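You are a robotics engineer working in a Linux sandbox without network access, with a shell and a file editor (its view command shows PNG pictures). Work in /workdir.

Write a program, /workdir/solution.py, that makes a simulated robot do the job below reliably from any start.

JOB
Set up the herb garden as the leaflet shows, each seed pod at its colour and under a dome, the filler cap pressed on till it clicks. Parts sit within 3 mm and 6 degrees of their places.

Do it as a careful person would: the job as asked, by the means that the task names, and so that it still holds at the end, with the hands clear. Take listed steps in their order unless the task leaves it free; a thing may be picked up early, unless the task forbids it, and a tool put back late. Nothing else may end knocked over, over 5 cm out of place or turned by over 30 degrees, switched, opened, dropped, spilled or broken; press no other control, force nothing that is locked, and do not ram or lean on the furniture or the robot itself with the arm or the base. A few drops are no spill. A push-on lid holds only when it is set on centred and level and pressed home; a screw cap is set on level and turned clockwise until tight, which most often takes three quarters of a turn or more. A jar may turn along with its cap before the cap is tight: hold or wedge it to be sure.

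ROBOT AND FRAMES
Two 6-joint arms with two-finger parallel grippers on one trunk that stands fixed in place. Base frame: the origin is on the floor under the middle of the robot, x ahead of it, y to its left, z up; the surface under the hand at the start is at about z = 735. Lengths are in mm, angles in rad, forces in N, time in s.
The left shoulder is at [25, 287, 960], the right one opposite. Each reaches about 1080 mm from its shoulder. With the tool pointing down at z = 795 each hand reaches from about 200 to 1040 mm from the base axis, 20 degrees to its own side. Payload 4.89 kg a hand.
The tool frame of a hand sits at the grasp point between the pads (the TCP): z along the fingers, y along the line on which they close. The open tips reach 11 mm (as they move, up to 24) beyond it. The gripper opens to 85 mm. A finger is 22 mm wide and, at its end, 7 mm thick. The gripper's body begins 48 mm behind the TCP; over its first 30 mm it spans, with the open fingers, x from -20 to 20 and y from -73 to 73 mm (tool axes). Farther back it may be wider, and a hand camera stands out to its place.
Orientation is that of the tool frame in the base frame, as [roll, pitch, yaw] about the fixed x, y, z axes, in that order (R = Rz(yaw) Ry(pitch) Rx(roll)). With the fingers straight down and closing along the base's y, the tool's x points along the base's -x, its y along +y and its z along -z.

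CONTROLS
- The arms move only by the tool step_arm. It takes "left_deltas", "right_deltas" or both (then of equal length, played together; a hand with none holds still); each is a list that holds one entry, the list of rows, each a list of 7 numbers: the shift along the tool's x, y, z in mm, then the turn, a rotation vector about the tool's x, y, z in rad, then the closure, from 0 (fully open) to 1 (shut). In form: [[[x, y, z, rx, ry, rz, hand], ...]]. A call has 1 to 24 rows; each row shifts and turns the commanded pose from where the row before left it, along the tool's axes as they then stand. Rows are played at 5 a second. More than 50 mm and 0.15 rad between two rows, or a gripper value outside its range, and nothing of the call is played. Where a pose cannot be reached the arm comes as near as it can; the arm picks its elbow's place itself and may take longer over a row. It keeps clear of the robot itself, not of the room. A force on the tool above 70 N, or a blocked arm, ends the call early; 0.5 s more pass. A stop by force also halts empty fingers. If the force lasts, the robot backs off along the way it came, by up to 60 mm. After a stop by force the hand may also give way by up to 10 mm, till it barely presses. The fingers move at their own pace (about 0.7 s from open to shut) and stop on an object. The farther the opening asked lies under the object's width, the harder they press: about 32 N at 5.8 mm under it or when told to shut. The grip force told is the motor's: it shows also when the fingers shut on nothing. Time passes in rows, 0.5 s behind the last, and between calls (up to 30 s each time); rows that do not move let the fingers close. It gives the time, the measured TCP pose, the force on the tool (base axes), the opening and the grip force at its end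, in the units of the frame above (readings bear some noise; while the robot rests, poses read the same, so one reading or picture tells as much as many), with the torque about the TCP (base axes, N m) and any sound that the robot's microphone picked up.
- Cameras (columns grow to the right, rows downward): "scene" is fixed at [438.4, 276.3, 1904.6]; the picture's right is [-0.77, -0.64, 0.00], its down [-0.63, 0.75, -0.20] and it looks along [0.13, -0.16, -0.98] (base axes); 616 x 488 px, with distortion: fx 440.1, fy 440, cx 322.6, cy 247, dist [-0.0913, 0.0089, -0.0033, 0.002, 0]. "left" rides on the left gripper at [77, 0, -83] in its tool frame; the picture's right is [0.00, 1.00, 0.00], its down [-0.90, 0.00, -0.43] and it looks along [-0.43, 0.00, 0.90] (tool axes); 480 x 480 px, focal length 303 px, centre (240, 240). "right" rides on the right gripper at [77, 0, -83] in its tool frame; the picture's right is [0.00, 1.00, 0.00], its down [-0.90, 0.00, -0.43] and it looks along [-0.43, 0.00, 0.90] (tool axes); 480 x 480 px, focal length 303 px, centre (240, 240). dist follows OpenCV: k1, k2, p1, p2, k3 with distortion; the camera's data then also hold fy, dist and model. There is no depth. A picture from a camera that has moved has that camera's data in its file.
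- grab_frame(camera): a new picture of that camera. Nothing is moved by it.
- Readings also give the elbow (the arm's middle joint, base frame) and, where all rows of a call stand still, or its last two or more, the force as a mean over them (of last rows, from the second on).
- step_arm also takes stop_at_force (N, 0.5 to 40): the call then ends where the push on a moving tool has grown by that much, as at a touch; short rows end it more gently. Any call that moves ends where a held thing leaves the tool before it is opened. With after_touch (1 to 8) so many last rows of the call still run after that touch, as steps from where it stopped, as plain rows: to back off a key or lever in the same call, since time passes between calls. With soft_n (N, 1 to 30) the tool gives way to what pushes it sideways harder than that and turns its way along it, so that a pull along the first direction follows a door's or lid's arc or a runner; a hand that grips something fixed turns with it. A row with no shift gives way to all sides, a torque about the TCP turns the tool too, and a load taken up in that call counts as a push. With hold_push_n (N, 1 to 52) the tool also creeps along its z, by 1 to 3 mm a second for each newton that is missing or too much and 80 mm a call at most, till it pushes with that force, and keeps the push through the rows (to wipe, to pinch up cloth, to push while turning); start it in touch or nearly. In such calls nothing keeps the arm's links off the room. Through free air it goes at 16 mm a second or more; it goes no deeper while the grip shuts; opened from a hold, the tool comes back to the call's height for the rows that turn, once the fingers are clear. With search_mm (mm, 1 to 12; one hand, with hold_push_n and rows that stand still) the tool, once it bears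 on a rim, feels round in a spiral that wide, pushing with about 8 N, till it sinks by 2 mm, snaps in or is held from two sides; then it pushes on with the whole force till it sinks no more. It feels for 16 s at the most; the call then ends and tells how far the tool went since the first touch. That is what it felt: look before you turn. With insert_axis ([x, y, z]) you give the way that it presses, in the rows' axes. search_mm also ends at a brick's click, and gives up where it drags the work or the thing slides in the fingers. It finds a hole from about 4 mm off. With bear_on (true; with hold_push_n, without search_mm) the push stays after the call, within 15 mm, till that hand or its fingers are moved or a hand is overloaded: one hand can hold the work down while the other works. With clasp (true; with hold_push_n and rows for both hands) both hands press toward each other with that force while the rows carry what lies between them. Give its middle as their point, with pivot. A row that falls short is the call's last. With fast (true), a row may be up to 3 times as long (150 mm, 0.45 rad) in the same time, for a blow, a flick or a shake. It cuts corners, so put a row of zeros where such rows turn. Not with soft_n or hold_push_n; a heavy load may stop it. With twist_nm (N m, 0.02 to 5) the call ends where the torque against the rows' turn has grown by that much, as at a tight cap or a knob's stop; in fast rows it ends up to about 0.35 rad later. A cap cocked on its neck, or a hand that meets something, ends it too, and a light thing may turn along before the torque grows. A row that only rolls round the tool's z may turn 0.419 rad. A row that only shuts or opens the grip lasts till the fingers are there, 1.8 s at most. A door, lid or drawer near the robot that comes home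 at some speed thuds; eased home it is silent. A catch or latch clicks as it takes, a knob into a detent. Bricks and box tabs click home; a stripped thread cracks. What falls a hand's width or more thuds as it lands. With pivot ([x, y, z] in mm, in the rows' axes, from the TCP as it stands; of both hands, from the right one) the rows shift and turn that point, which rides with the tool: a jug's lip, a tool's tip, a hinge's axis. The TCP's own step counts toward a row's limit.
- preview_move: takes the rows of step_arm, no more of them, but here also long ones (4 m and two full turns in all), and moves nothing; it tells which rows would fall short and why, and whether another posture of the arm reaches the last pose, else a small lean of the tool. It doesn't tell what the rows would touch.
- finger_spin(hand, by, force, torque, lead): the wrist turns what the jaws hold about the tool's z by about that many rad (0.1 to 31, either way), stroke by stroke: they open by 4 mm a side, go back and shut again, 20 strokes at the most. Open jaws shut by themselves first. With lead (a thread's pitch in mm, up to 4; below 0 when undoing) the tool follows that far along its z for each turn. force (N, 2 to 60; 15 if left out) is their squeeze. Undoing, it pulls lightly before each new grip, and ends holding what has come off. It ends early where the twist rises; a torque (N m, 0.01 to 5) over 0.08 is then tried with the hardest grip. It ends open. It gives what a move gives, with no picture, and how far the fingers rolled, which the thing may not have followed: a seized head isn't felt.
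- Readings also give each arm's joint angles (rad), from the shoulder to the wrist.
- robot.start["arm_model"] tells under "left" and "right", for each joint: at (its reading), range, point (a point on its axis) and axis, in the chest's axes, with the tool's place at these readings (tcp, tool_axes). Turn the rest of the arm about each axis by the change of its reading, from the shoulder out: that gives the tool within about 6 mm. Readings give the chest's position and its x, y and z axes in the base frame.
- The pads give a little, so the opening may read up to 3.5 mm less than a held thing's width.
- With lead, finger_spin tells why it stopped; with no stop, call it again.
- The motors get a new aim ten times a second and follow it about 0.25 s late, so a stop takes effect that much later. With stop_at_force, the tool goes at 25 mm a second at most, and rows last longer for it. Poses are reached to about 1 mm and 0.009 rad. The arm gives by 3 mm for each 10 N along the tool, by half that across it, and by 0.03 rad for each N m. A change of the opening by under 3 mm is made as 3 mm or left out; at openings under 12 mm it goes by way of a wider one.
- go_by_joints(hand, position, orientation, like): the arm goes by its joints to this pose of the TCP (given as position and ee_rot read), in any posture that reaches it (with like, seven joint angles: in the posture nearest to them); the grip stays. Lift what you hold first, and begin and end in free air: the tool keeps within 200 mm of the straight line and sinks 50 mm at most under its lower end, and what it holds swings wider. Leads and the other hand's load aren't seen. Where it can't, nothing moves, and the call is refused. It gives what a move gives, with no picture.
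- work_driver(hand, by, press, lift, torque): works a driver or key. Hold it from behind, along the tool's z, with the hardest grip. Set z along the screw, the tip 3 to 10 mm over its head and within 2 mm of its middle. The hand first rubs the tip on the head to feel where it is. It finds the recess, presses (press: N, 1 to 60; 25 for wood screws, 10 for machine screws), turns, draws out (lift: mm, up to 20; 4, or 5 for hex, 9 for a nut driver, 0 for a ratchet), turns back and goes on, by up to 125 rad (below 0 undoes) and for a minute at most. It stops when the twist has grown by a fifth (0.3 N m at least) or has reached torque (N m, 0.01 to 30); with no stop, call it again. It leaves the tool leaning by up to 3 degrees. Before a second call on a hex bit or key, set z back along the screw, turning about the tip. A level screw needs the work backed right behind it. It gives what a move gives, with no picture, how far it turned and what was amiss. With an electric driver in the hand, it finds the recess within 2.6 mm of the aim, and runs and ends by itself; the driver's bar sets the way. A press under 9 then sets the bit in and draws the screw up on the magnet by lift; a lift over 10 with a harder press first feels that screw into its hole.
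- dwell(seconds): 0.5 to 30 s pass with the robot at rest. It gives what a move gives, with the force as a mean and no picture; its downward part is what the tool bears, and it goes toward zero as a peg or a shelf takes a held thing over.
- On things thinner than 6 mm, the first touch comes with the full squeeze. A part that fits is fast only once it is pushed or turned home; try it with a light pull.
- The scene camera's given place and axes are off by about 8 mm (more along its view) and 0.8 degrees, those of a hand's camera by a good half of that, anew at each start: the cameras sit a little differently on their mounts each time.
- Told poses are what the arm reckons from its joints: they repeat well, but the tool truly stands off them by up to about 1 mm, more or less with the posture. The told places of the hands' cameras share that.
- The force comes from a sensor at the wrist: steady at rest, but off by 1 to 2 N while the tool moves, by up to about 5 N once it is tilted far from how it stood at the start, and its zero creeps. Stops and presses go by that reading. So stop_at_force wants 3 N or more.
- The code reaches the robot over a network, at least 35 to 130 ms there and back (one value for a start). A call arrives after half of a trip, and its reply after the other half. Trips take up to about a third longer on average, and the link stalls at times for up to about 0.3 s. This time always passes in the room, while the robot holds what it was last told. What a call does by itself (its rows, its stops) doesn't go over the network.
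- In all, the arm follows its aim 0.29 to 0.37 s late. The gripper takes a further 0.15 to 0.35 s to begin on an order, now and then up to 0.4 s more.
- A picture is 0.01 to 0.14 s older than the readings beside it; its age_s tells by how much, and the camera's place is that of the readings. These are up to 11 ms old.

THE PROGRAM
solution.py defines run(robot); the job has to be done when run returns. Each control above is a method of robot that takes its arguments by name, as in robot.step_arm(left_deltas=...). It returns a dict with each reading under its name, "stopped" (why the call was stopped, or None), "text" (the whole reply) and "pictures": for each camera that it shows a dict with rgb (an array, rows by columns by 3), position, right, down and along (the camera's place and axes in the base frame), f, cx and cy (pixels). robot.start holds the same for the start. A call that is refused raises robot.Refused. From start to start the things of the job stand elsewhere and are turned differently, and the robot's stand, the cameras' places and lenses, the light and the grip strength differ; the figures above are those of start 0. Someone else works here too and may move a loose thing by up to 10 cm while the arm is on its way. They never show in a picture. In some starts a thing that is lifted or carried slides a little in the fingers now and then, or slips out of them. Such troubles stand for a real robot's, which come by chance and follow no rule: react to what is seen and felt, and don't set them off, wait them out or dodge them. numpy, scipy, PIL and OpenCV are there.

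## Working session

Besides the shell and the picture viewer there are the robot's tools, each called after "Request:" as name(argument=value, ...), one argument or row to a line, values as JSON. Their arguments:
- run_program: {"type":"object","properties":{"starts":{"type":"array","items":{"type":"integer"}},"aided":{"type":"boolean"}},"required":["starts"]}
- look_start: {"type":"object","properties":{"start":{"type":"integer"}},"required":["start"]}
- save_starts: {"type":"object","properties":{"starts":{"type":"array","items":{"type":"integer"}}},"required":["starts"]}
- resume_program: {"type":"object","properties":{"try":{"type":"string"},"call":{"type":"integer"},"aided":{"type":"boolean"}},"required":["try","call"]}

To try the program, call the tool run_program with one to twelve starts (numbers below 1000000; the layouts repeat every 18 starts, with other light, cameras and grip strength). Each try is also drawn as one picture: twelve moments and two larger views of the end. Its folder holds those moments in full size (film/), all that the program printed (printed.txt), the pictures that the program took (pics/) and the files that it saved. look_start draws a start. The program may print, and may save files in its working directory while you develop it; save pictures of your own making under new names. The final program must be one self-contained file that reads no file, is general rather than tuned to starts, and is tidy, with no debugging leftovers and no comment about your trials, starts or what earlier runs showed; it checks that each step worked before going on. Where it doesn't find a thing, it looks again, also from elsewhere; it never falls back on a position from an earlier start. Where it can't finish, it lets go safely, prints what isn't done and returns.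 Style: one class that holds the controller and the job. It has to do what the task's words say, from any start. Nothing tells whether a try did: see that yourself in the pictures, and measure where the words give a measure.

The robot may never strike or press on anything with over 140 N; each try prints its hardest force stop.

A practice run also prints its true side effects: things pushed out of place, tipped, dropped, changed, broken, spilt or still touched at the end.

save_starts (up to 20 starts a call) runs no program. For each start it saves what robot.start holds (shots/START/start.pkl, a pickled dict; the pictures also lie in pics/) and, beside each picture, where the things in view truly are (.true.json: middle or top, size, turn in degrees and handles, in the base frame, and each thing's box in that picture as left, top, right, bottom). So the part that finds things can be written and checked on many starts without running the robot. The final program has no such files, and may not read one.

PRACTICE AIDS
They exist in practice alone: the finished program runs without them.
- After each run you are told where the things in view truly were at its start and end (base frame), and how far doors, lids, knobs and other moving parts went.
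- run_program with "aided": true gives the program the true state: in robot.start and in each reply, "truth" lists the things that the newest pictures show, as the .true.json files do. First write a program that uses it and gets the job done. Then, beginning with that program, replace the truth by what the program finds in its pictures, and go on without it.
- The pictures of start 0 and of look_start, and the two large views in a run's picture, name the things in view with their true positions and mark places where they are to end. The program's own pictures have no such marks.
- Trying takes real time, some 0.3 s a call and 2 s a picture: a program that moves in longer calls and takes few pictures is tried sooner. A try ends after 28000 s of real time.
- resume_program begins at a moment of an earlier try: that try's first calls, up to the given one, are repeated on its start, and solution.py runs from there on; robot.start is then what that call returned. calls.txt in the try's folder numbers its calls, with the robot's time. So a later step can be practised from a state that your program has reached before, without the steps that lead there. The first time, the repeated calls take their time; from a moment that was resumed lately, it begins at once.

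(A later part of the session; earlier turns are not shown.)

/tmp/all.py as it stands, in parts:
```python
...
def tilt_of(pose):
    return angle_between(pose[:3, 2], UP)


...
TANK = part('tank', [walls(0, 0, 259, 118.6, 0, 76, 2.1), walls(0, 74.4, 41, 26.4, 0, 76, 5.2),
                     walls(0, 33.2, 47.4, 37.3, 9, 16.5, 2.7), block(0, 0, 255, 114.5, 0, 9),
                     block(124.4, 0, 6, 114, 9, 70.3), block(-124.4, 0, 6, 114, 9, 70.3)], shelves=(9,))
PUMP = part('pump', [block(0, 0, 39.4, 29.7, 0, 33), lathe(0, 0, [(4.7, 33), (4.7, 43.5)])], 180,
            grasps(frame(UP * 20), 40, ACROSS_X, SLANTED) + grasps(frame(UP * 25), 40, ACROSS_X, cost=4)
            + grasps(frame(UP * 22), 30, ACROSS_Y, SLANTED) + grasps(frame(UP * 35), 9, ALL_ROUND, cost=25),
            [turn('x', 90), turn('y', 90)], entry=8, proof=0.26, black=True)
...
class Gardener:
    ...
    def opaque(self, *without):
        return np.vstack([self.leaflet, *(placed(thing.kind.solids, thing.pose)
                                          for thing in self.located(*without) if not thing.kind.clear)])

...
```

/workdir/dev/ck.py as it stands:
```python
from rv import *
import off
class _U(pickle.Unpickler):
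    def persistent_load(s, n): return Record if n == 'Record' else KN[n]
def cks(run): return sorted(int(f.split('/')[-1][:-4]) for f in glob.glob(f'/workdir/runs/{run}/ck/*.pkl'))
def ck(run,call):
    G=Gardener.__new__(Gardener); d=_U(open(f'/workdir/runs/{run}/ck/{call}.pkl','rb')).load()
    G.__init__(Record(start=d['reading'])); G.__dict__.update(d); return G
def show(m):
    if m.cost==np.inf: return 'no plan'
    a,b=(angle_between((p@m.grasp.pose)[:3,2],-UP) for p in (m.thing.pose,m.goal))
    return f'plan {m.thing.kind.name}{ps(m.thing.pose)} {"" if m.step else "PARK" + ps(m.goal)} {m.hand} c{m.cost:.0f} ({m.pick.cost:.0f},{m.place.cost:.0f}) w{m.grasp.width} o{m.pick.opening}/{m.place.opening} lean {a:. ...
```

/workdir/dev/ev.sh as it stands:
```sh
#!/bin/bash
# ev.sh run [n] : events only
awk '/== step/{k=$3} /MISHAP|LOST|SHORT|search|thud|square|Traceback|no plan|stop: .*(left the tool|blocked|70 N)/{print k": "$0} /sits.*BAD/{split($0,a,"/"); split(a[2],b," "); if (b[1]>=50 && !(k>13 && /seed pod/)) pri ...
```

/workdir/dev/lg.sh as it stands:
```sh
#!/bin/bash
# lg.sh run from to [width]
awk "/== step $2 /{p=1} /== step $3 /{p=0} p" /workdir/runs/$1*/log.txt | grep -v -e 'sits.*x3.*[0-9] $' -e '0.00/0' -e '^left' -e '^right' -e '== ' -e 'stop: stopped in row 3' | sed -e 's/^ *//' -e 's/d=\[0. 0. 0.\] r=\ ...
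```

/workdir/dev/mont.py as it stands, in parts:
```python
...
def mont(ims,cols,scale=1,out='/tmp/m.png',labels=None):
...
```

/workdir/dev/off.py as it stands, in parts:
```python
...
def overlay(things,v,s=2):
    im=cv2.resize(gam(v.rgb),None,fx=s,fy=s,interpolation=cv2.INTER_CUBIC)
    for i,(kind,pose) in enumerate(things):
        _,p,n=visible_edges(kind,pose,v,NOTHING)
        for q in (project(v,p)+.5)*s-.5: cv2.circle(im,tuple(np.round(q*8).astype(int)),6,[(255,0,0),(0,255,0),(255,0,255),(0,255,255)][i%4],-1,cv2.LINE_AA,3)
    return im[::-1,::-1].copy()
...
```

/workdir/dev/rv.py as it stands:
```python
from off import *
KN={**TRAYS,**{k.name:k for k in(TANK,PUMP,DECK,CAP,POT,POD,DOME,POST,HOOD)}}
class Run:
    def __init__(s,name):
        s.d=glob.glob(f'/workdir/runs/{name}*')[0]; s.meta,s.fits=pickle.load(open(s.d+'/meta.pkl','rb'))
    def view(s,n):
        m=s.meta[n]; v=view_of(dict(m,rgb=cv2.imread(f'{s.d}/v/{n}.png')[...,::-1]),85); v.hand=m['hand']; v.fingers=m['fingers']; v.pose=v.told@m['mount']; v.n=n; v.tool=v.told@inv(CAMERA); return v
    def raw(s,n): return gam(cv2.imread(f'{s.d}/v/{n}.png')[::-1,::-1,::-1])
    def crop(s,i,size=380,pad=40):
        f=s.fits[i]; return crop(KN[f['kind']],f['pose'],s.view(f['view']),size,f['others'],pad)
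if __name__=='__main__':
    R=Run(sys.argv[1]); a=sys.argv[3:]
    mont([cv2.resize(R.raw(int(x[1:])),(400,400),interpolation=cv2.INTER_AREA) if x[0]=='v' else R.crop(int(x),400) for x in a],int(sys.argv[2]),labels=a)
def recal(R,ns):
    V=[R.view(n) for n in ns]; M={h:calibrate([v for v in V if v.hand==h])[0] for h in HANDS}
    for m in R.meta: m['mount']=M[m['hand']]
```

Request:
run_program(
  starts=[17,18,20,23,25,26,27,30,39,34],
  aided=true,
)

```text
start 17: the program ran to its end; ended at 902 s after 428 calls; force stops 0; side effects: none; picture: runs/018_start17/film.png
truly, at the start (base frame, mm): herb garden tank middle [715.0, 25.0, 773.0], turned -88.0 degrees; water pump middle [546.0, 406.0, 761.0], turned 77.0 degrees; planting deck middle [774.0, 366.0, 751.0], turned -90.0 degrees; net pot middle [656.0, 471.0, 765.0], turned -90.0 degrees; basil seed pod middle [633.0, -324.0, 769.0], turned 102.0 degrees; sprouting dome middle [607.0, -167.0, 757.0], turned -90.0 degrees; net pot middle [657.0, 418.0, 765.0], turned -90.0 degrees; chives seed pod middle [669.0, -167.0, 769.0], turned -90.0 degrees; sprouting dome middle [571.0, -219.0, 757.0], turned -90.0 degrees; net pot middle [657.0, 365.0, 765.0], turned -90.0 degrees; dill seed pod middle [669.0, -272.0, 769.0], turned -90.0 degrees; sprouting dome middle [607.0, -272.0, 757.0], turned -90.0 degrees; net pot middle [657.0, 313.0, 765.0], turned -90.0 degrees; mint seed pod middle [758.0, -424.0, 765.0], turned 81.0 degrees; sprouting dome middle [571.0, -325.0, 757.0], turned -90.0 degrees; net pot middle [563.0, 254.0, 765.0], turned -74.0 degrees
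truly, at the end (base frame, mm): herb garden tank middle [715.0, 25.0, 773.0], turned -88.0 degrees; planting deck middle [700.0, 24.0, 817.0], turned -88.0 degrees; net pot middle [687.0, 71.0, 797.0], turned 153.0 degrees; basil seed pod middle [684.0, 119.0, 805.0], turned 157.0 degrees; sprouting dome middle [689.0, 23.0, 829.0], turned -66.0 degrees; net pot middle [685.0, 119.0, 797.0], turned 179.0 degrees; chives seed pod middle [688.0, 71.0, 805.0], turned -26.0 degrees; sprouting dome middle [690.0, -25.0, 829.0], turned -12.0 degrees; net pot middle [690.0, -25.0, 797.0], turned 152.0 degrees; dill seed pod middle [689.0, 24.0, 805.0], turned -44.0 degrees; sprouting dome middle [691.0, -75.0, 829.0], turned -18.0 degrees; net pot middle [689.0, 23.0, 797.0], turned -58.0 degrees; mint seed pod middle [690.0, -24.0, 805.0], turned 164.0 degrees; sprouting dome middle [686.0, 119.0, 829.0], turned -45.0 degrees; net pot middle [692.0, -74.0, 797.0], turned -146.0 degrees; chilli seed pod middle [691.0, -73.0, 805.0], turned -29.0 degrees
The herb garden is set up.

start 18: the program ran to its end; ended at 1014 s after 467 calls; force stops 0; side effects: none; picture: runs/018_start18/film.png
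truly, at the start (base frame, mm): herb garden tank middle [660.0, 19.0, 773.0], turned -10.0 degrees; water pump middle [624.0, 420.0, 761.0], turned 112.0 degrees; planting deck middle [787.0, 361.0, 751.0], turned -84.0 degrees; net pot middle [660.0, 455.0, 765.0], turned -84.0 degrees; basil seed pod middle [663.0, -324.0, 769.0], turned -92.0 degrees; sprouting dome middle [608.0, -163.0, 757.0], turned -92.0 degrees; net pot middle [666.0, 402.0, 765.0], turned -84.0 degrees; chives seed pod middle [670.0, -166.0, 769.0], turned -92.0 degrees; sprouting dome middle [570.0, -215.0, 757.0], turned -92.0 degrees; net pot middle [671.0, 350.0, 765.0], turned -84.0 degrees; dill seed pod middle [665.0, -272.0, 769.0], turned -92.0 degrees; sprouting dome middle [603.0, -269.0, 757.0], turned -92.0 degrees; net pot middle [676.0, 297.0, 765.0], turned -84.0 degrees; mint seed pod middle [661.0, -377.0, 769.0], turned -92.0 degrees; sprouting dome middle [565.0, -320.0, 757.0], turned -92.0 degrees; net pot middle [681.0, 244.0, 765.0], turned -84.0 degrees
truly, at the end (base frame, mm): herb garden tank middle [660.0, 19.0, 773.0], turned -10.0 degrees; planting deck middle [659.0, 6.0, 817.0], turned -10.0 degrees; net pot middle [656.0, -7.0, 797.0], turned 146.0 degrees; basil seed pod middle [562.0, 11.0, 805.0], turned -72.0 degrees; sprouting dome middle [704.0, -15.0, 829.0], turned -100.0 degrees; net pot middle [609.0, 2.0, 797.0], turned -155.0 degrees; chives seed pod middle [610.0, 3.0, 805.0], turned -73.0 degrees; sprouting dome middle [562.0, 9.0, 829.0], turned -87.0 degrees; net pot middle [704.0, -15.0, 797.0], turned -46.0 degrees; dill seed pod middle [656.0, -7.0, 805.0], turned -58.0 degrees; sprouting dome middle [609.0, 2.0, 829.0], turned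 -90.0 degrees; net pot middle [562.0, 10.0, 797.0], turned -46.0 degrees; mint seed pod middle [705.0, -15.0, 805.0], turned -72.0 degrees; sprouting dome middle [751.0, -23.0, 829.0], turned -88.0 degrees; net pot middle [752.0, -23.0, 797.0], turned -93.0 degrees; chilli seed pod middle [753.0, -22.0, 805.0], turned -72.0 degrees
The herb garden is set up.

start 20: the program ran to its end; ended at 886 s after 416 calls; force stops 0; side effects: none; picture: runs/018_start20/film.png
truly, at the start (base frame, mm): herb garden tank middle [781.0, 80.0, 773.0], turned -89.0 degrees; water pump middle [644.0, 387.0, 761.0], turned -16.0 degrees; planting deck middle [833.0, 377.0, 751.0], turned -91.0 degrees; net pot middle [718.0, 485.0, 765.0], turned -91.0 degrees; basil seed pod middle [709.0, -288.0, 769.0], turned -93.0 degrees; sprouting dome middle [654.0, -127.0, 757.0], turned -93.0 degrees; net pot middle [717.0, 432.0, 765.0], turned -91.0 degrees; chives seed pod middle [716.0, -130.0, 769.0], turned -93.0 degrees; sprouting dome middle [616.0, -178.0, 757.0], turned -93.0 degrees; net pot middle [716.0, 379.0, 765.0], turned -91.0 degrees; dill seed pod middle [712.0, -235.0, 769.0], turned -93.0 degrees; sprouting dome middle [650.0, -232.0, 757.0], turned -93.0 degrees; net pot middle [715.0, 327.0, 765.0], turned -91.0 degrees; mint seed pod middle [707.0, -341.0, 769.0], turned -93.0 degrees; sprouting dome middle [611.0, -283.0, 757.0], turned -93.0 degrees; net pot middle [713.0, 274.0, 765.0], turned -91.0 degrees
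truly, at the end (base frame, mm): herb garden tank middle [781.0, 80.0, 773.0], turned -89.0 degrees; planting deck middle [767.0, 80.0, 817.0], turned -89.0 degrees; net pot middle [757.0, -17.0, 797.0], turned -105.0 degrees; basil seed pod middle [755.0, 176.0, 805.0], turned -32.0 degrees; sprouting dome middle [756.0, 30.0, 829.0], turned -47.0 degrees; net pot middle [755.0, 128.0, 797.0], turned 91.0 degrees; chives seed pod middle [755.0, 128.0, 805.0], turned -36.0 degrees; sprouting dome middle [756.0, 80.0, 829.0], turned -122.0 degrees; net pot middle [755.0, 175.0, 797.0], turned -166.0 degrees; dill seed pod middle [756.0, 79.0, 805.0], turned -47.0 degrees; sprouting dome middle [757.0, -18.0, 829.0], turned -17.0 degrees; net pot middle [756.0, 31.0, 797.0], turned 149.0 degrees; mint seed pod middle [756.0, 31.0, 805.0], turned -30.0 degrees; sprouting dome middle [755.0, 129.0, 829.0], turned -91.0 degrees; net pot middle [756.0, 80.0, 797.0], turned -152.0 degrees; chilli seed pod middle [758.0, -18.0, 805.0], turned -45.0 degrees
The herb garden is set up.

start 23: the program ran to its end; ended at 863 s after 428 calls; force stops 0; side effects: none; picture: runs/018_start23/film.png
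truly, at the start (base frame, mm): herb garden tank middle [810.0, 34.0, 773.0], turned -89.0 degrees; water pump middle [713.0, 394.0, 761.0], turned 169.0 degrees; planting deck middle [895.0, 358.0, 751.0], turned -84.0 degrees; net pot middle [721.0, 466.0, 765.0], turned -20.0 degrees; basil seed pod middle [772.0, -336.0, 769.0], turned -89.0 degrees; sprouting dome middle [706.0, -179.0, 757.0], turned -89.0 degrees; net pot middle [773.0, 398.0, 765.0], turned -84.0 degrees; chives seed pod middle [768.0, -177.0, 769.0], turned -89.0 degrees; sprouting dome middle [671.0, -232.0, 757.0], turned -89.0 degrees; net pot middle [779.0, 345.0, 765.0], turned -84.0 degrees; dill seed pod middle [771.0, -283.0, 769.0], turned -89.0 degrees; sprouting dome middle [709.0, -284.0, 757.0], turned -89.0 degrees; net pot middle [784.0, 293.0, 765.0], turned -84.0 degrees; mint seed pod middle [773.0, -388.0, 769.0], turned -89.0 degrees; sprouting dome middle [674.0, -338.0, 757.0], turned -89.0 degrees; net pot middle [790.0, 240.0, 765.0], turned -84.0 degrees
truly, at the end (base frame, mm): herb garden tank middle [810.0, 34.0, 773.0], turned -89.0 degrees; planting deck middle [797.0, 34.0, 817.0], turned -90.0 degrees; net pot middle [786.0, 34.0, 797.0], turned -52.0 degrees; basil seed pod middle [785.0, 131.0, 805.0], turned -31.0 degrees; sprouting dome middle [786.0, -14.0, 829.0], turned -44.0 degrees; net pot middle [786.0, -14.0, 797.0], turned 157.0 degrees; chives seed pod middle [786.0, 82.0, 805.0], turned -27.0 degrees; sprouting dome middle [786.0, 83.0, 829.0], turned 62.0 degrees; net pot middle [785.0, 130.0, 797.0], turned 140.0 degrees; dill seed pod middle [785.0, 34.0, 805.0], turned -43.0 degrees; sprouting dome middle [787.0, -62.0, 829.0],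 turned -9.0 degrees; net pot middle [786.0, -62.0, 797.0], turned -158.0 degrees; mint seed pod middle [787.0, -14.0, 805.0], turned -29.0 degrees; sprouting dome middle [785.0, 130.0, 829.0], turned -12.0 degrees; net pot middle [785.0, 83.0, 797.0], turned -98.0 degrees; chilli seed pod middle [787.0, -62.0, 805.0], turned -28.0 degrees
The herb garden is set up.

start 25: the program ran to its end; ended at 871 s after 423 calls; force stops 0; side effects: none; picture: runs/018_start25/film.png
truly, at the start (base frame, mm): herb garden tank middle [422.0, 5.0, 773.0], turned 179.0 degrees; water pump middle [352.0, 308.0, 761.0], turned -89.0 degrees; planting deck middle [559.0, 310.0, 751.0], turned -89.0 degrees; net pot middle [327.0, 431.0, 765.0], turned 96.0 degrees; basil seed pod middle [420.0, -381.0, 769.0], turned -93.0 degrees; sprouting dome middle [366.0, -220.0, 757.0], turned -93.0 degrees; net pot middle [440.0, 362.0, 765.0], turned -89.0 degrees; chives seed pod middle [428.0, -223.0, 769.0], turned -93.0 degrees; sprouting dome middle [328.0, -270.0, 757.0], turned -93.0 degrees; net pot middle [442.0, 309.0, 765.0], turned -89.0 degrees; dill seed pod middle [423.0, -328.0, 769.0], turned -93.0 degrees; sprouting dome middle [361.0, -325.0, 757.0], turned -93.0 degrees; net pot middle [442.0, 256.0, 765.0], turned -89.0 degrees; mint seed pod middle [417.0, -434.0, 769.0], turned -93.0 degrees; sprouting dome middle [322.0, -376.0, 757.0], turned -93.0 degrees; net pot middle [382.0, 215.0, 765.0], turned 86.0 degrees
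truly, at the end (base frame, mm): herb garden tank middle [422.0, 5.0, 773.0], turned 179.0 degrees; planting deck middle [423.0, 18.0, 817.0], turned 179.0 degrees; net pot middle [327.0, 32.0, 797.0], turned 49.0 degrees; sprouting dome middle [327.0, 32.0, 829.0], turned -98.0 degrees; lamp post middle [421.0, -56.0, 857.0], turned -1.0 degrees; grow lamp hood middle [422.0, -4.0, 940.0], turned 179.0 degrees; filler cap middle [422.0, -19.0, 826.0], turned 82.0 degrees
The herb garden is set up.

start 26: the program ran to its end; ended at 1543 s after 676 calls; force stops 0; side effects: none; picture: runs/018_start26/film.png
truly, at the start (base frame, mm): herb garden tank middle [371.0, 142.0, 773.0], turned -102.0 degrees; water pump middle [318.0, 467.0, 761.0], turned 149.0 degrees; planting deck middle [542.0, 445.0, 751.0], turned -90.0 degrees; net pot middle [425.0, 551.0, 765.0], turned -90.0 degrees; basil seed pod middle [432.0, -221.0, 769.0], turned -87.0 degrees; sprouting dome middle [362.0, -66.0, 757.0], turned -87.0 degrees; net pot middle [425.0, 498.0, 765.0], turned -90.0 degrees; chives seed pod middle [423.0, -63.0, 769.0], turned -87.0 degrees; sprouting dome middle [328.0, -121.0, 757.0], turned -87.0 degrees; net pot middle [425.0, 445.0, 765.0], turned -90.0 degrees; dill seed pod middle [429.0, -168.0, 769.0], turned -87.0 degrees; sprouting dome middle [367.0, -172.0, 757.0], turned -87.0 degrees; net pot middle [332.0, 325.0, 765.0], turned 18.0 degrees; mint seed pod middle [434.0, -274.0, 769.0], turned -87.0 degrees; sprouting dome middle [334.0, -226.0, 757.0], turned -87.0 degrees; net pot middle [425.0, 339.0, 765.0], turned -90.0 degrees
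truly, at the end (base frame, mm): herb garden tank middle [371.0, 142.0, 773.0], turned -102.0 degrees; planting deck middle [359.0, 145.0, 820.0], turned 79.0 degrees; net pot middle [362.0, 95.0, 801.0], turned 124.0 degrees; basil seed pod middle [351.0, 48.0, 809.0], turned -39.0 degrees; sprouting dome middle [361.0, 95.0, 833.0], turned -51.0 degrees; net pot middle [352.0, 48.0, 801.0], turned 122.0 degrees; chives seed pod middle [360.0, 95.0, 809.0], turned -70.0 degrees; sprouting dome middle [350.0, 49.0, 833.0], turned -24.0 degrees; net pot middle [391.0, 237.0, 801.0], turned -58.0 degrees; dill seed pod middle [370.0, 143.0, 809.0], turned -100.0 degrees; sprouting dome middle [389.0, 237.0, 833.0], turned -41.0 degrees; net pot middle [382.0, 189.0, 801.0], turned -5.0 degrees; mint seed pod middle [380.0, 190.0, 809.0], turned -39.0 degrees; sprouting dome middle [370.0, 143.0, 833.0], turned -54.0 degrees; net pot middle [372.0, 143.0, 801.0], turned -120.0 degrees; chilli seed pod middle [390.0, 237.0, 809.0], turned 38.0 degrees
Stopped: the lamp hood did not go down into its place. Not done: lamp hood

start 27: the program ran to its end; ended at 314 s after 99 calls; force stops 0; side effects: none; picture: runs/018_start27/film.png
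truly, at the start (base frame, mm): herb garden tank middle [622.0, 46.0, 773.0], turned -84.0 degrees; water pump middle [517.0, 337.0, 761.0], turned -87.0 degrees; planting deck middle [687.0, 369.0, 751.0], turned -84.0 degrees; net pot middle [439.0, 464.0, 765.0], turned -48.0 degrees; basil seed pod middle [573.0, -321.0, 769.0], turned -85.0 degrees; sprouting dome middle [497.0, -169.0, 757.0], turned -85.0 degrees; net pot middle [565.0, 409.0, 765.0], turned -84.0 degrees; chives seed pod middle [559.0, -164.0, 769.0], turned -85.0 degrees; sprouting dome middle [466.0, -225.0, 757.0], turned -85.0 degrees; net pot middle [571.0, 356.0, 765.0], turned -84.0 degrees; dill seed pod middle [599.0, -278.0, 769.0], turned 70.0 degrees; sprouting dome middle [507.0, -274.0, 757.0], turned -85.0 degrees; net pot middle [469.0, 226.0, 765.0], turned 21.0 degrees; mint seed pod middle [666.0, -414.0, 765.0], turned 142.0 degrees; sprouting dome middle [475.0, -330.0, 757.0], turned -85.0 degrees; net pot middle [582.0, 251.0, 765.0], turned -84.0 degrees
truly, at the end (base frame, mm): herb garden tank middle [622.0, 46.0, 773.0], turned -84.0 degrees; water pump middle [606.0, 46.0, 762.0], turned -84.0 degrees; planting deck middle [687.0, 369.0, 751.0], turned -84.0 degrees; net pot middle [439.0, 464.0, 765.0], turned -48.0 degrees; basil seed pod middle [573.0, -321.0, 769.0], turned -85.0 degrees; sprouting dome middle [497.0, -169.0, 757.0], turned -85.0 degrees; net pot middle [565.0, 409.0, 765.0], turned -84.0 degrees; chives seed pod middle [559.0, -164.0, 769.0], turned -85.0 degrees; sprouting dome middle [466.0, -225.0, 757.0], turned -85.0 degrees; net pot middle [571.0, 356.0, 765.0], turned -84.0 degrees; dill seed pod middle [599.0, -278.0, 769.0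], turned 70.0 degrees; sprouting dome middle [507.0, -274.0, 757.0], turned -85.0 degrees; net pot middle [469.0, 226.0, 765.0], turned 21.0 degrees; mint seed pod middle [666.0, -414.0, 765.0], turned 142.0 degrees; sprouting dome middle [475.0, -330.0, 757.0], turned -85.0 degrees; net pot middle [582.0, 251.0, 765.0], turned -84.0 degrees
Stopped: there is no way to bring the pump to its place. Not done: pump, deck, filler cap, net pot, net pot, net pot, net pot, net pot, seed pod, seed pod, seed pod, seed pod, seed pod, dome, dome, dome, dome, dome, lamp post, lamp hood

start 30: the program ran to its end; ended at 939 s after 440 calls; force stops 0; side effects: none; picture: runs/018_start30/film.png
truly, at the start (base frame, mm): herb garden tank middle [722.0, 37.0, 773.0], turned -91.0 degrees; water pump middle [596.0, 329.0, 761.0], turned -86.0 degrees; planting deck middle [779.0, 355.0, 751.0], turned -88.0 degrees; net pot middle [659.0, 457.0, 765.0], turned -88.0 degrees; basil seed pod middle [670.0, -318.0, 769.0], turned -90.0 degrees; sprouting dome middle [608.0, -159.0, 757.0], turned -90.0 degrees; net pot middle [660.0, 404.0, 765.0], turned -88.0 degrees; chives seed pod middle [670.0, -159.0, 769.0], turned -90.0 degrees; sprouting dome middle [572.0, -212.0, 757.0], turned -90.0 degrees; net pot middle [662.0, 350.0, 765.0], turned -89.0 degrees; dill seed pod middle [670.0, -265.0, 769.0], turned -90.0 degrees; sprouting dome middle [608.0, -265.0, 757.0], turned -90.0 degrees; net pot middle [664.0, 298.0, 765.0], turned -88.0 degrees; mint seed pod middle [670.0, -371.0, 769.0], turned -90.0 degrees; sprouting dome middle [572.0, -318.0, 757.0], turned -90.0 degrees; net pot middle [631.0, 238.0, 765.0], turned 176.0 degrees
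truly, at the end (base frame, mm): herb garden tank middle [722.0, 37.0, 773.0], turned -91.0 degrees; planting deck middle [709.0, 37.0, 817.0], turned -91.0 degrees; net pot middle [697.0, 37.0, 797.0], turned -160.0 degrees; basil seed pod middle [698.0, 132.0, 805.0], turned -22.0 degrees; sprouting dome middle [697.0, 38.0, 829.0], turned -151.0 degrees; net pot middle [696.0, -59.0, 797.0], turned -179.0 degrees; chives seed pod middle [697.0, 85.0, 805.0], turned -32.0 degrees; sprouting dome middle [697.0, -12.0, 829.0], turned -29.0 degrees; net pot middle [698.0, 132.0, 797.0], turned 135.0 degrees; dill seed pod middle [698.0, 38.0, 805.0], turned -46.0 degrees; sprouting dome middle [696.0, -59.0, 829.0], turned -15.0 degrees; net pot middle [698.0, 85.0, 797.0], turned 154.0 degrees; mint seed pod middle [698.0, -11.0, 805.0], turned -30.0 degrees; sprouting dome middle [698.0, 131.0, 829.0], turned -16.0 degrees; net pot middle [697.0, -12.0, 797.0], turned 119.0 degrees; chilli seed pod middle [697.0, -59.0, 805.0], turned -30.0 degrees
The herb garden is set up.

start 39: the program ran to its end; ended at 999 s after 460 calls; force stops 0; side effects: none; picture: runs/018_start39/film.png
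truly, at the start (base frame, mm): herb garden tank middle [433.0, -10.0, 773.0], turned -82.0 degrees; water pump middle [297.0, 339.0, 761.0], turned -70.0 degrees; planting deck middle [527.0, 306.0, 751.0], turned -92.0 degrees; net pot middle [360.0, 439.0, 759.0], turned -126.0 degrees; basil seed pod middle [396.0, -366.0, 769.0], turned -150.0 degrees; sprouting dome middle [372.0, -206.0, 757.0], turned -92.0 degrees; net pot middle [412.0, 363.0, 765.0], turned -92.0 degrees; chives seed pod middle [434.0, -208.0, 769.0], turned -92.0 degrees; sprouting dome middle [334.0, -257.0, 757.0], turned -92.0 degrees; net pot middle [410.0, 311.0, 765.0], turned -92.0 degrees; dill seed pod middle [430.0, -314.0, 769.0], turned -92.0 degrees; sprouting dome middle [368.0, -311.0, 757.0], turned -92.0 degrees; net pot middle [408.0, 258.0, 765.0], turned -92.0 degrees; mint seed pod middle [426.0, -419.0, 769.0], turned -92.0 degrees; sprouting dome middle [330.0, -363.0, 757.0], turned -92.0 degrees; net pot middle [405.0, 205.0, 765.0], turned -92.0 degrees
truly, at the end (base frame, mm): herb garden tank middle [433.0, -10.0, 773.0], turned -82.0 degrees; planting deck middle [419.0, -12.0, 817.0], turned -81.0 degrees; net pot middle [422.0, -109.0, 797.0], turned 139.0 degrees; basil seed pod middle [393.0, 81.0, 805.0], turned -67.0 degrees; sprouting dome middle [407.0, -15.0, 829.0], turned -70.0 degrees; net pot middle [415.0, -61.0, 797.0], turned -175.0 degrees; chives seed pod middle [401.0, 33.0, 805.0], turned -22.0 degrees; sprouting dome middle [415.0, -61.0, 829.0], turned -24.0 degrees; net pot middle [408.0, -14.0, 797.0], turned -172.0 degrees; dill seed pod middle [408.0, -14.0, 805.0], turned -40.0 degrees; sprouting dome middle [402.0, 33.0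, 829.0], turned -4.0 degrees; net pot middle [393.0, 80.0, 797.0], turned -160.0 degrees; mint seed pod middle [416.0, -61.0, 805.0], turned -8.0 degrees; sprouting dome middle [423.0, -108.0, 829.0], turned -22.0 degrees; net pot middle [401.0, 33.0, 797.0], turned -85.0 degrees; chilli seed pod middle [423.0, -110.0, 805.0], turned -25.0 degrees
The herb garden is set up.

start 34: the program ran to its end; ended at 974 s after 460 calls; force stops 0; side effects: none; picture: runs/018_start34/film.png
truly, at the start (base frame, mm): herb garden tank middle [415.0, 91.0, 773.0], turned 101.0 degrees; water pump middle [383.0, 414.0, 761.0], turned 13.0 degrees; planting deck middle [554.0, 425.0, 751.0], turned -82.0 degrees; net pot middle [424.0, 513.0, 765.0], turned -82.0 degrees; basil seed pod middle [428.0, -277.0, 769.0], turned -90.0 degrees; sprouting dome middle [365.0, -119.0, 757.0], turned -90.0 degrees; net pot middle [322.0, 414.0, 765.0], turned 138.0 degrees; chives seed pod middle [427.0, -119.0, 769.0], turned -90.0 degrees; sprouting dome middle [330.0, -172.0, 757.0], turned -90.0 degrees; net pot middle [362.0, 503.0, 765.0], turned 134.0 degrees; dill seed pod middle [428.0, -224.0, 769.0], turned -90.0 degrees; sprouting dome middle [366.0, -225.0, 757.0], turned -90.0 degrees; net pot middle [446.0, 356.0, 765.0], turned -82.0 degrees; mint seed pod middle [460.0, -319.0, 769.0], turned -36.0 degrees; sprouting dome middle [330.0, -278.0, 757.0], turned -90.0 degrees; net pot middle [453.0, 304.0, 765.0], turned -82.0 degrees
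truly, at the end (base frame, mm): herb garden tank middle [410.0, 89.0, 773.0], turned 99.0 degrees; planting deck middle [423.0, 90.0, 817.0], turned 99.0 degrees; net pot middle [428.0, 140.0, 797.0], turned -160.0 degrees; basil seed pod middle [450.0, -2.0, 805.0], turned -20.0 degrees; sprouting dome middle [428.0, 140.0, 829.0], turned -51.0 degrees; net pot middle [443.0, 44.0, 797.0], turned 20.0 degrees; chives seed pod middle [443.0, 45.0, 805.0], turned -66.0 degrees; sprouting dome middle [443.0, 44.0, 829.0], turned -8.0 degrees; net pot middle [436.0, 92.0, 797.0], turned 97.0 degrees; dill seed pod middle [436.0, 92.0, 805.0], turned -37.0 degrees; sprouting dome middle [450.0, -4.0, 829.0], turned -34.0 degrees; net pot middle [450.0, -3.0, 797.0], turned -104.0 degrees; mint seed pod middle [428.0, 140.0, 805.0], turned 31.0 degrees; sprouting dome middle [421.0, 188.0, 829.0], turned -21.0 degrees; net pot middle [421.0, 187.0, 797.0], turned -145.0 degrees; chilli seed pod middle [421.0, 187.0, 805.0], turned -35.0 degrees
The herb garden is set up.
```

```bash
cd /workdir/dev; for s in 17 18 20 23 25 26 27 30 39 34; do echo "-- $s"; ./ev.sh 018_start$s 30 | grep -v "square\|touch [0-9]\.\|PARK" | cut -c1-90 | tr '\n' ';'; echo; done; wc -l /tmp/mc.txt; grep -c FAIL /tmp/mc.txt
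```

```text
-- 17
0: search [-0.2 -0.2 2.2] : it sank and bears ag [-2.8, -0.3, -7.8];1: LOST deck (773.7,365.5,739.2 y-89.7 t0.0);1: MISHAP the deck is not where it was;
-- 18
16: LOST dome (570.5,-214.6,740.1 y3.9 t0.0);16: MISHAP the fingers did not get hold of the dome;18: touch 43.9;18: touch 43.8;18: search [-3.9 3. 4.6] [4.6, -2.1, 0.0];18: touch 43.3;18: MISHAP the lamp post did not go down into its place;18: touch 30.5;18: touch 30.0;18: search [ 0.1 -0.4 -0.7] : it sank and bears ag [0.7, -6.2, -42.8];18: touch -13.3;
-- 20

-- 23
14: touch 11.1;16: touch 10.8;18: touch 49.6;18: touch 15.9;18: touch 15.0;19: sits#181 lamp post 18 v139x3 0.66/66 d=[-2.3 1.2 -3.2] y0.6 t2.4 BAD;
-- 25
1: search [-0.3 -1. -0.1] : it sank and bears ag [-1.1, 1.3, -5.2];18: touch 50.9;18: search [-0.1 -0.3 0.7] : it sank and bears ag [-0.5, -0.5, -24.4];19: sits#160 deck 1 v135x3 0.30/102 d=[-0.2 -1.7 0. ] y0.6 t0.0 BAD;
-- 26
0: MISHAP the tank is not where it was;13: touch -3.9;16: touch 11.1;18: MISHAP the lamp post did not go down into its place;18: no plan;18: LOST lamp post (395.6,596.0,738.7 y-177.5 t0.6);18: MISHAP there is no way to bring the lamp post to its place;18: MISHAP the lamp post did not go down into its place;18: no plan;18: LOST lamp post (393.2,596.0,737.1 y1.9 t0.4);18: MISHAP there is no way to bring the lamp post to its place;18: touch -3.8;18: sits#222 lamp post 18 v165x1 0.33/107 d=[-0.7 2.1 0. ] y-0.1 t0.0 BAD;19: MISHAP the lamp hood did not go down into its place;19: no plan;19: sits#283 lamp post 18 v178x3 0.33/292 d=[-0.2 2.8 -0.6] y-0.6 t0.2 BAD;19: no plan;19: LOST lamp hood (598.3,-158.0,738.6 y-86.6 t0.1);19: MISHAP there is no way to bring the lamp hood to its place;19: MISHAP the lamp hood did not go down into its place;19: no plan;19: sits#363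 lamp post 18 v201x3 0.35/294 d=[-0.1 2.6 0.2] y0.4 t0.2 BAD;19: no plan;19: LOST lamp hood (597.6,-159.1,738.8 y-87.2 t0.1);19: MISHAP there is no way to bring the lamp hood to its place;19: sits#401 lamp post 18 v214x3 0.35/222 d=[ 0.3 3.2 -1.2] y1.0 t0.2 BAD;
-- 27
0: stop: stopped in row 16 (left hand): the held thing left the tool; the commanded pose i;0: LOST pump (641.9,48.5,768.8 y96.2 t0.1);0: MISHAP the pump slipped out of the fingers;0: no plan;0: LOST pump (628.4,50.6,751.9 y93.3 t100.0);0: MISHAP there is no way to bring the pump to its place;0: no plan;0: LOST pump (634.1,66.8,747.5 y5.9 t94.9);0: MISHAP there is no way to bring the pump to its place;0: no plan;0: LOST pump (663.7,58.5,745.5 y-80.2 t86.9);0: MISHAP there is no way to bring the pump to its place;0: no plan;0: LOST pump (627.6,50.4,752.9 y95.0 t99.0);0: MISHAP there is no way to bring the pump to its place;0: no plan;0: LOST pump (624.3,48.0,751.8 y101.5 t88.0);0: MISHAP there is no way to bring the pump to its place;
-- 30
1: LOST lamp post (550.0,139.0,742.0 y0.0 t90.0);
-- 39
0: LOST lamp post (570.0,-119.0,750.0 y90.0 t90.0);7: LOST net pot (695.6,260.0,746.9 y180.0 t80.0);
-- 34
0: LOST net pot (570.0,180.0,735.0 y-75.0 t0.0);1: search [-0.7 1. -0.8] : it sank and bears ag [0.7, -0.2, -5.2];14: touch -5.0;16: touch -4.7;18: touch 51.2;18: touch 49.9;18: search [ 3.4 -3.6 7.2] [-7.6, 1.0, -1.0];19: SHORT (430.0,560.0,1175.0 y180.0 t180.0) (441.2,558.1,1176.3 y178.8 t179.6) [];19: MISHAP the left hand was stopped on its way;
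197 /tmp/mc.txt
2
```

```bash
cd /workdir/dev; grep FAIL /tmp/mc.txt; ./lg.sh 018_start26 0 2 130 | grep -v "found [nsdfl]\|^hold\|^held\|^aim" | head -30; python - <<'E'
from ck import *
r='018_start26'; R=Run(r); G=ck(r,cks(r)[1]); ims=[]
for n in (0,1,6,14,15,16):
    v=R.view(n); ims.append(cv2.resize(overlay([(TANK,G.tank.pose)],v),(420,420),interpolation=cv2.INTER_AREA))
mont(ims,3)
E
```

```text
== 65 [3, 0, 10, 9] 0:Post  !!2* FAIL0 7:Ppot  67s
== 124 [15, 14, 14, 14] 1:Post  !!2* FAIL0  29s
pads [-2.03 -1.6 -3.73] [ 0.92 84. ]
mount [ 0.84 -2.24 1.55] 456
pads [ 3.16 5.79 -4.79] [ 0.93 84. ]
mount [-1.4 -2.91 1.51] 405
found tray (450.9,444.7,735.5 y-89.8 t0.0) 0.63
found tray (459.5,-167.2,735.5 y-87.1 t0.0) 0.76
found tank (357.8,144.4,734.9 y78.4 t0.0) 0.46
found pump (318.3,466.3,739.5 y147.9 t0.0) 0.38
plan pump(318.3,466.3,739.5 y147.9 t0.0) left c8 (5,3) w40 o56/56 lean 24/24
register v16 0.46/1919 d=[1. 0.3 0.3] yaw -0.05
plan pump(318.3,466.3,739.5 y147.9 t0.0) left c8 (5,3) w40 o56/56 lean 24/24
confirm#0 pump v17 0.61/98 d=[0.3 0.5 0.1] r=[ 0.5 0. -1.1] TRUE d=[-0.8 0.2 -0.1] t0
grip True 40.0 30.8 [-0.2 0.7 1.1]
register v19 0.33/185 d=[-0. -0.2 0. ] yaw -0.00
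MISHAP the tank is not where it was
plan pump(326.1,151.7,768.1 y78.4 t0.1) left c7 (3,3) w40 o56/56 lean 24/24
register v22 0.46/1348 d=[-1.1 0.2 0.2] yaw -0.16
plan pump(354.6,565.9,1020.5 y78.6 t0.2) left c7 (4,3) w40 o56/56 lean 24/24
register v23 0.38/187 d=[-0.4 -0. 0. ] yaw 0.00
register v24 0.37/179 d=[ 1. -0.3 -0. ] yaw 0.00
register v25 0.38/185 d=[-0.8 0.4 0. ] yaw 0.00
touch 1.1 [-0.4 -0.1] [ 0.1 -0.1 0.3] 40.0 31.1
sits#6 pump 0 v26x1 0.63/98 d=[0. 0.4 0. ] y0.2 t0.0 
plan deck(542.3,444.4,739.5 y-90.0 t0.0) left c6 (4,2) w26 o42/42 lean 0/0
register v29 0.51/2158 d=[ 1. -0.2 -0.7] yaw 0.16
plan deck(542.3,444.4,739.5 y-90.0 t0.0) left c6 (4,2) w26 o42/42 lean 0/0
confirm#8 deck v30 0.70/425 d=[-0.1 -0.6 0. ] r=[0. 0. 0.] TRUE d=[-0.2 -0. 0.2] t0
grip True 26.0 25.7 [-0.4 -0.2 0.4]
register v32 0.38/293 d=[-0. 0.2 0. ] yaw 0.00
register v33 0.37/260 d=[ 0.2 -0.3 0. ] yaw -0.00
```

View /tmp/m.png

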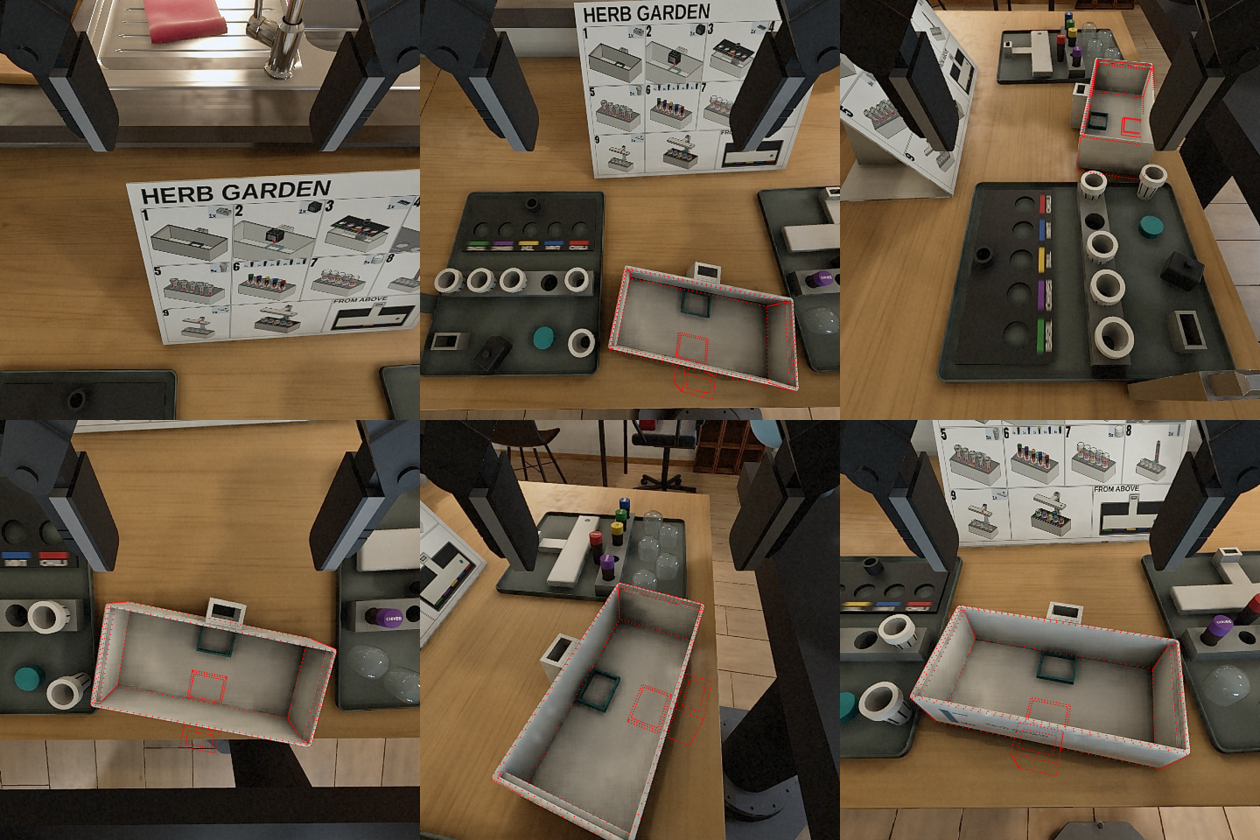

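```bash
cd /workdir/dev; for r in ../runs/01[1-8]*; do [ -f $r/log.txt ] && grep -B1 -A4 "slipped out" $r/log.txt | grep "LOST\|found" | tr -s ' ' | tr '\n' ' ' | sed "s|^|$(basename $r)|;s|$|\n|" | cut -c1-330; done; python - <<'E'
from ck import *
r='018_start27'; R=Run(r); c=cks(r); G=next(G for G in (ck(r,k) for k in c[3:]) if G.things[3].pose is not None and tilt_of(G.things[3].pose)>50); 
n0=next(i for i,m in enumerate(R.meta) if m['things'][3][1] is None and i>15); print(n0,c)
mont([crop(PUMP,G.things[3].pose,R.view(n),300,G.opaque(G.things[3]),60) for n in range(n0,n0+5)],5)
E
```

```text
011_start0 LOST pump (624.1,419.7,769.7 y112.4 t0.2)  found pump (614.8,421.1,738.9 y109.0 t0.0) 0.41 
012_start9 LOST pump (641.7,47.9,758.9 y96.2 t0.2)  found pump (640.1,48.3,743.5 y95.6 t0.0) 0.48 
013_start3 LOST net pot (550.4,343.4,915.6 y96.5 t61.5)  found net pot (510.7,326.9,750.4 y19.3 t80.8) 0.7 
013_start4 LOST pump (468.0,210.9,759.4 y32.5 t0.1)  found pump (470.0,249.9,738.7 y20.4 t0.0) 0.44 
015_start19 LOST net pot (686.7,101.8,819.0 y-4.9 t0.4)  found net pot (723.2,127.8,746.8 y-70.8 t81.2) 0.62  LOST lamp hood (890.4,-326.6,941.2 y-87.8 t0.6)  found lamp hood (928.3,-322.9,748.2 y-88.8 t0.0) 0.61 
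018_start27 LOST pump (641.9,48.5,768.8 y96.2 t0.1)  found pump (628.4,50.6,751.9 y93.3 t100.0) 0.35 
19 [0, 32, 39, 48, 58, 68, 78, 88, 98]
```

View /tmp/m.png

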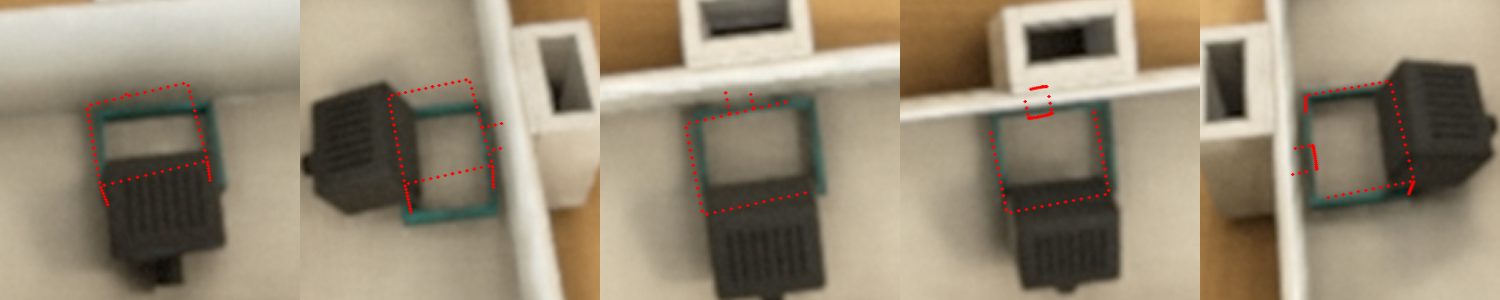

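```bash
cd /workdir/dev; for s in 18 34 23; do ./lg.sh 018_start$s 18 19 110 | grep -v "^sits\|^register\|^aim\|^grip" | uniq | sed -e 's/\(touch [-0-9.]*\).*/\1/' -e 's/ lamp post//' | tail -n +2 | tr '\n' ';'; echo; echo; done
```

```text
confirm#133 v128 0.89/57 d=[ 1.1 -0.1 1.3] r=[-0.1 -0. 0.1];hold 0.56 gain 0.22 moved 1.8 d=[-0. -0.1 -0.1] r=[ 0.1 -1. -0.1];held#134 v129 0.78/35 ;hold 0.44 gain 0.19 moved 2.9 d=[ 2. -0.2 2.1] r=[ 0.1 -0. -0.1];held#135 v130 0.63/35 ;hold 0.44 gain 0.27 moved 9.8 d=[2. 0. 5.7] r=[ 0. 2.9 -0. ];held#136 v131 0.71/37 ;hold 0.51 gain 0.21 moved 9.3 d=[ 2.9 -0. 6.4] r=[ 0. 2.1 -0. ];held#137 v132 0.71/39 ;touch 43.9;touch 43.8;search [-3.9 3. 4.6] [4.6, -2.1, 0.0];touch 43.3;touch 43.3;MISHAP the did not go down into its place;plan(671.9,76.4,830.5 y170.1 t0.8) left c27 (14,14) w30 o46/46 lean 49/49;plan(554.1,446.2,943.7 y170.4 t0.8) left c28 (15,14) w30 o46/46 lean 49/49;hold 0.49 gain 0.20 moved 3.0 d=[-1.4 -0. -0.7] r=[ 0. -1. -0.];held#156 v136 0.49/39 ;hold 0.43 gain 0.21 moved 9.3 d=[-5.8 -0. -3.2] r=[ 0. -2.2 -0. ];held#157 v137 0.64/37 ;hold 0.38 gain 0.31 moved 7.4 d=[ 5. -0.1 4.4] r=[0. 1.1 0. ];held#158 v138 0.68/39 ;touch 30.5;touch 30.0;search [ 0.1 -0.4 -0.7] : it sank and bears ag [0.7, -6.2, -42.8];touch -13.3;

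confirm#135 v130 0.60/136 d=[ 0.1 -0.1 -0. ] r=[-0. 0. -0.8];hold 0.40 gain 0.19 moved 2.3 d=[-0.5 0.1 2. ] r=[-0.3 0.3 0. ];held#136 v131 0.58/86 ;hold 0.65 gain 0.04 moved 0.8 d=[-0.3 -0. 0.1] r=[-0.1 -0.2 0. ];held#137 v132 0.69/98 ;hold 0.68 gain 0.01 moved 3.8 d=[ 0. -0.1 0.5] r=[-0.1 1.3 0. ];held#138 v133 0.68/98 ;hold 0.68 gain 0.02 moved 3.2 d=[ 0. -0.1 0.4] r=[-0.1 1.1 0. ];held#139 v134 0.68/98 ;touch 51.2;touch 49.9;search [ 3.4 -3.6 7.2] [-7.6, 1.0, -1.0];touch -1.5;

confirm#133 v123 0.68/99 d=[ 1.4 -0.1 1.4] r=[ 0.2 0. -0.2];hold 0.63 gain 0.17 moved 5.0 d=[0.5 0.2 0.1] r=[ 0.1 1.6 -0.1];held#134 v124 0.63/88 ;hold 0.59 gain 0.15 moved 5.0 d=[-2.1 0.2 3. ] r=[ 0.1 2.2 -0.1];held#135 v125 0.59/88 ;hold 0.60 gain 0.14 moved 2.4 d=[-0.6 0.1 1.5] r=[ 0.1 1.3 -0.1];held#136 v126 0.75/88 ;hold 0.75 gain 0.02 moved 2.3 d=[-1.2 0.1 1.2] r=[ 0. 1. -0.];held#137 v127 0.77/86 ;touch 49.6;touch 15.9;touch 15.0;
```

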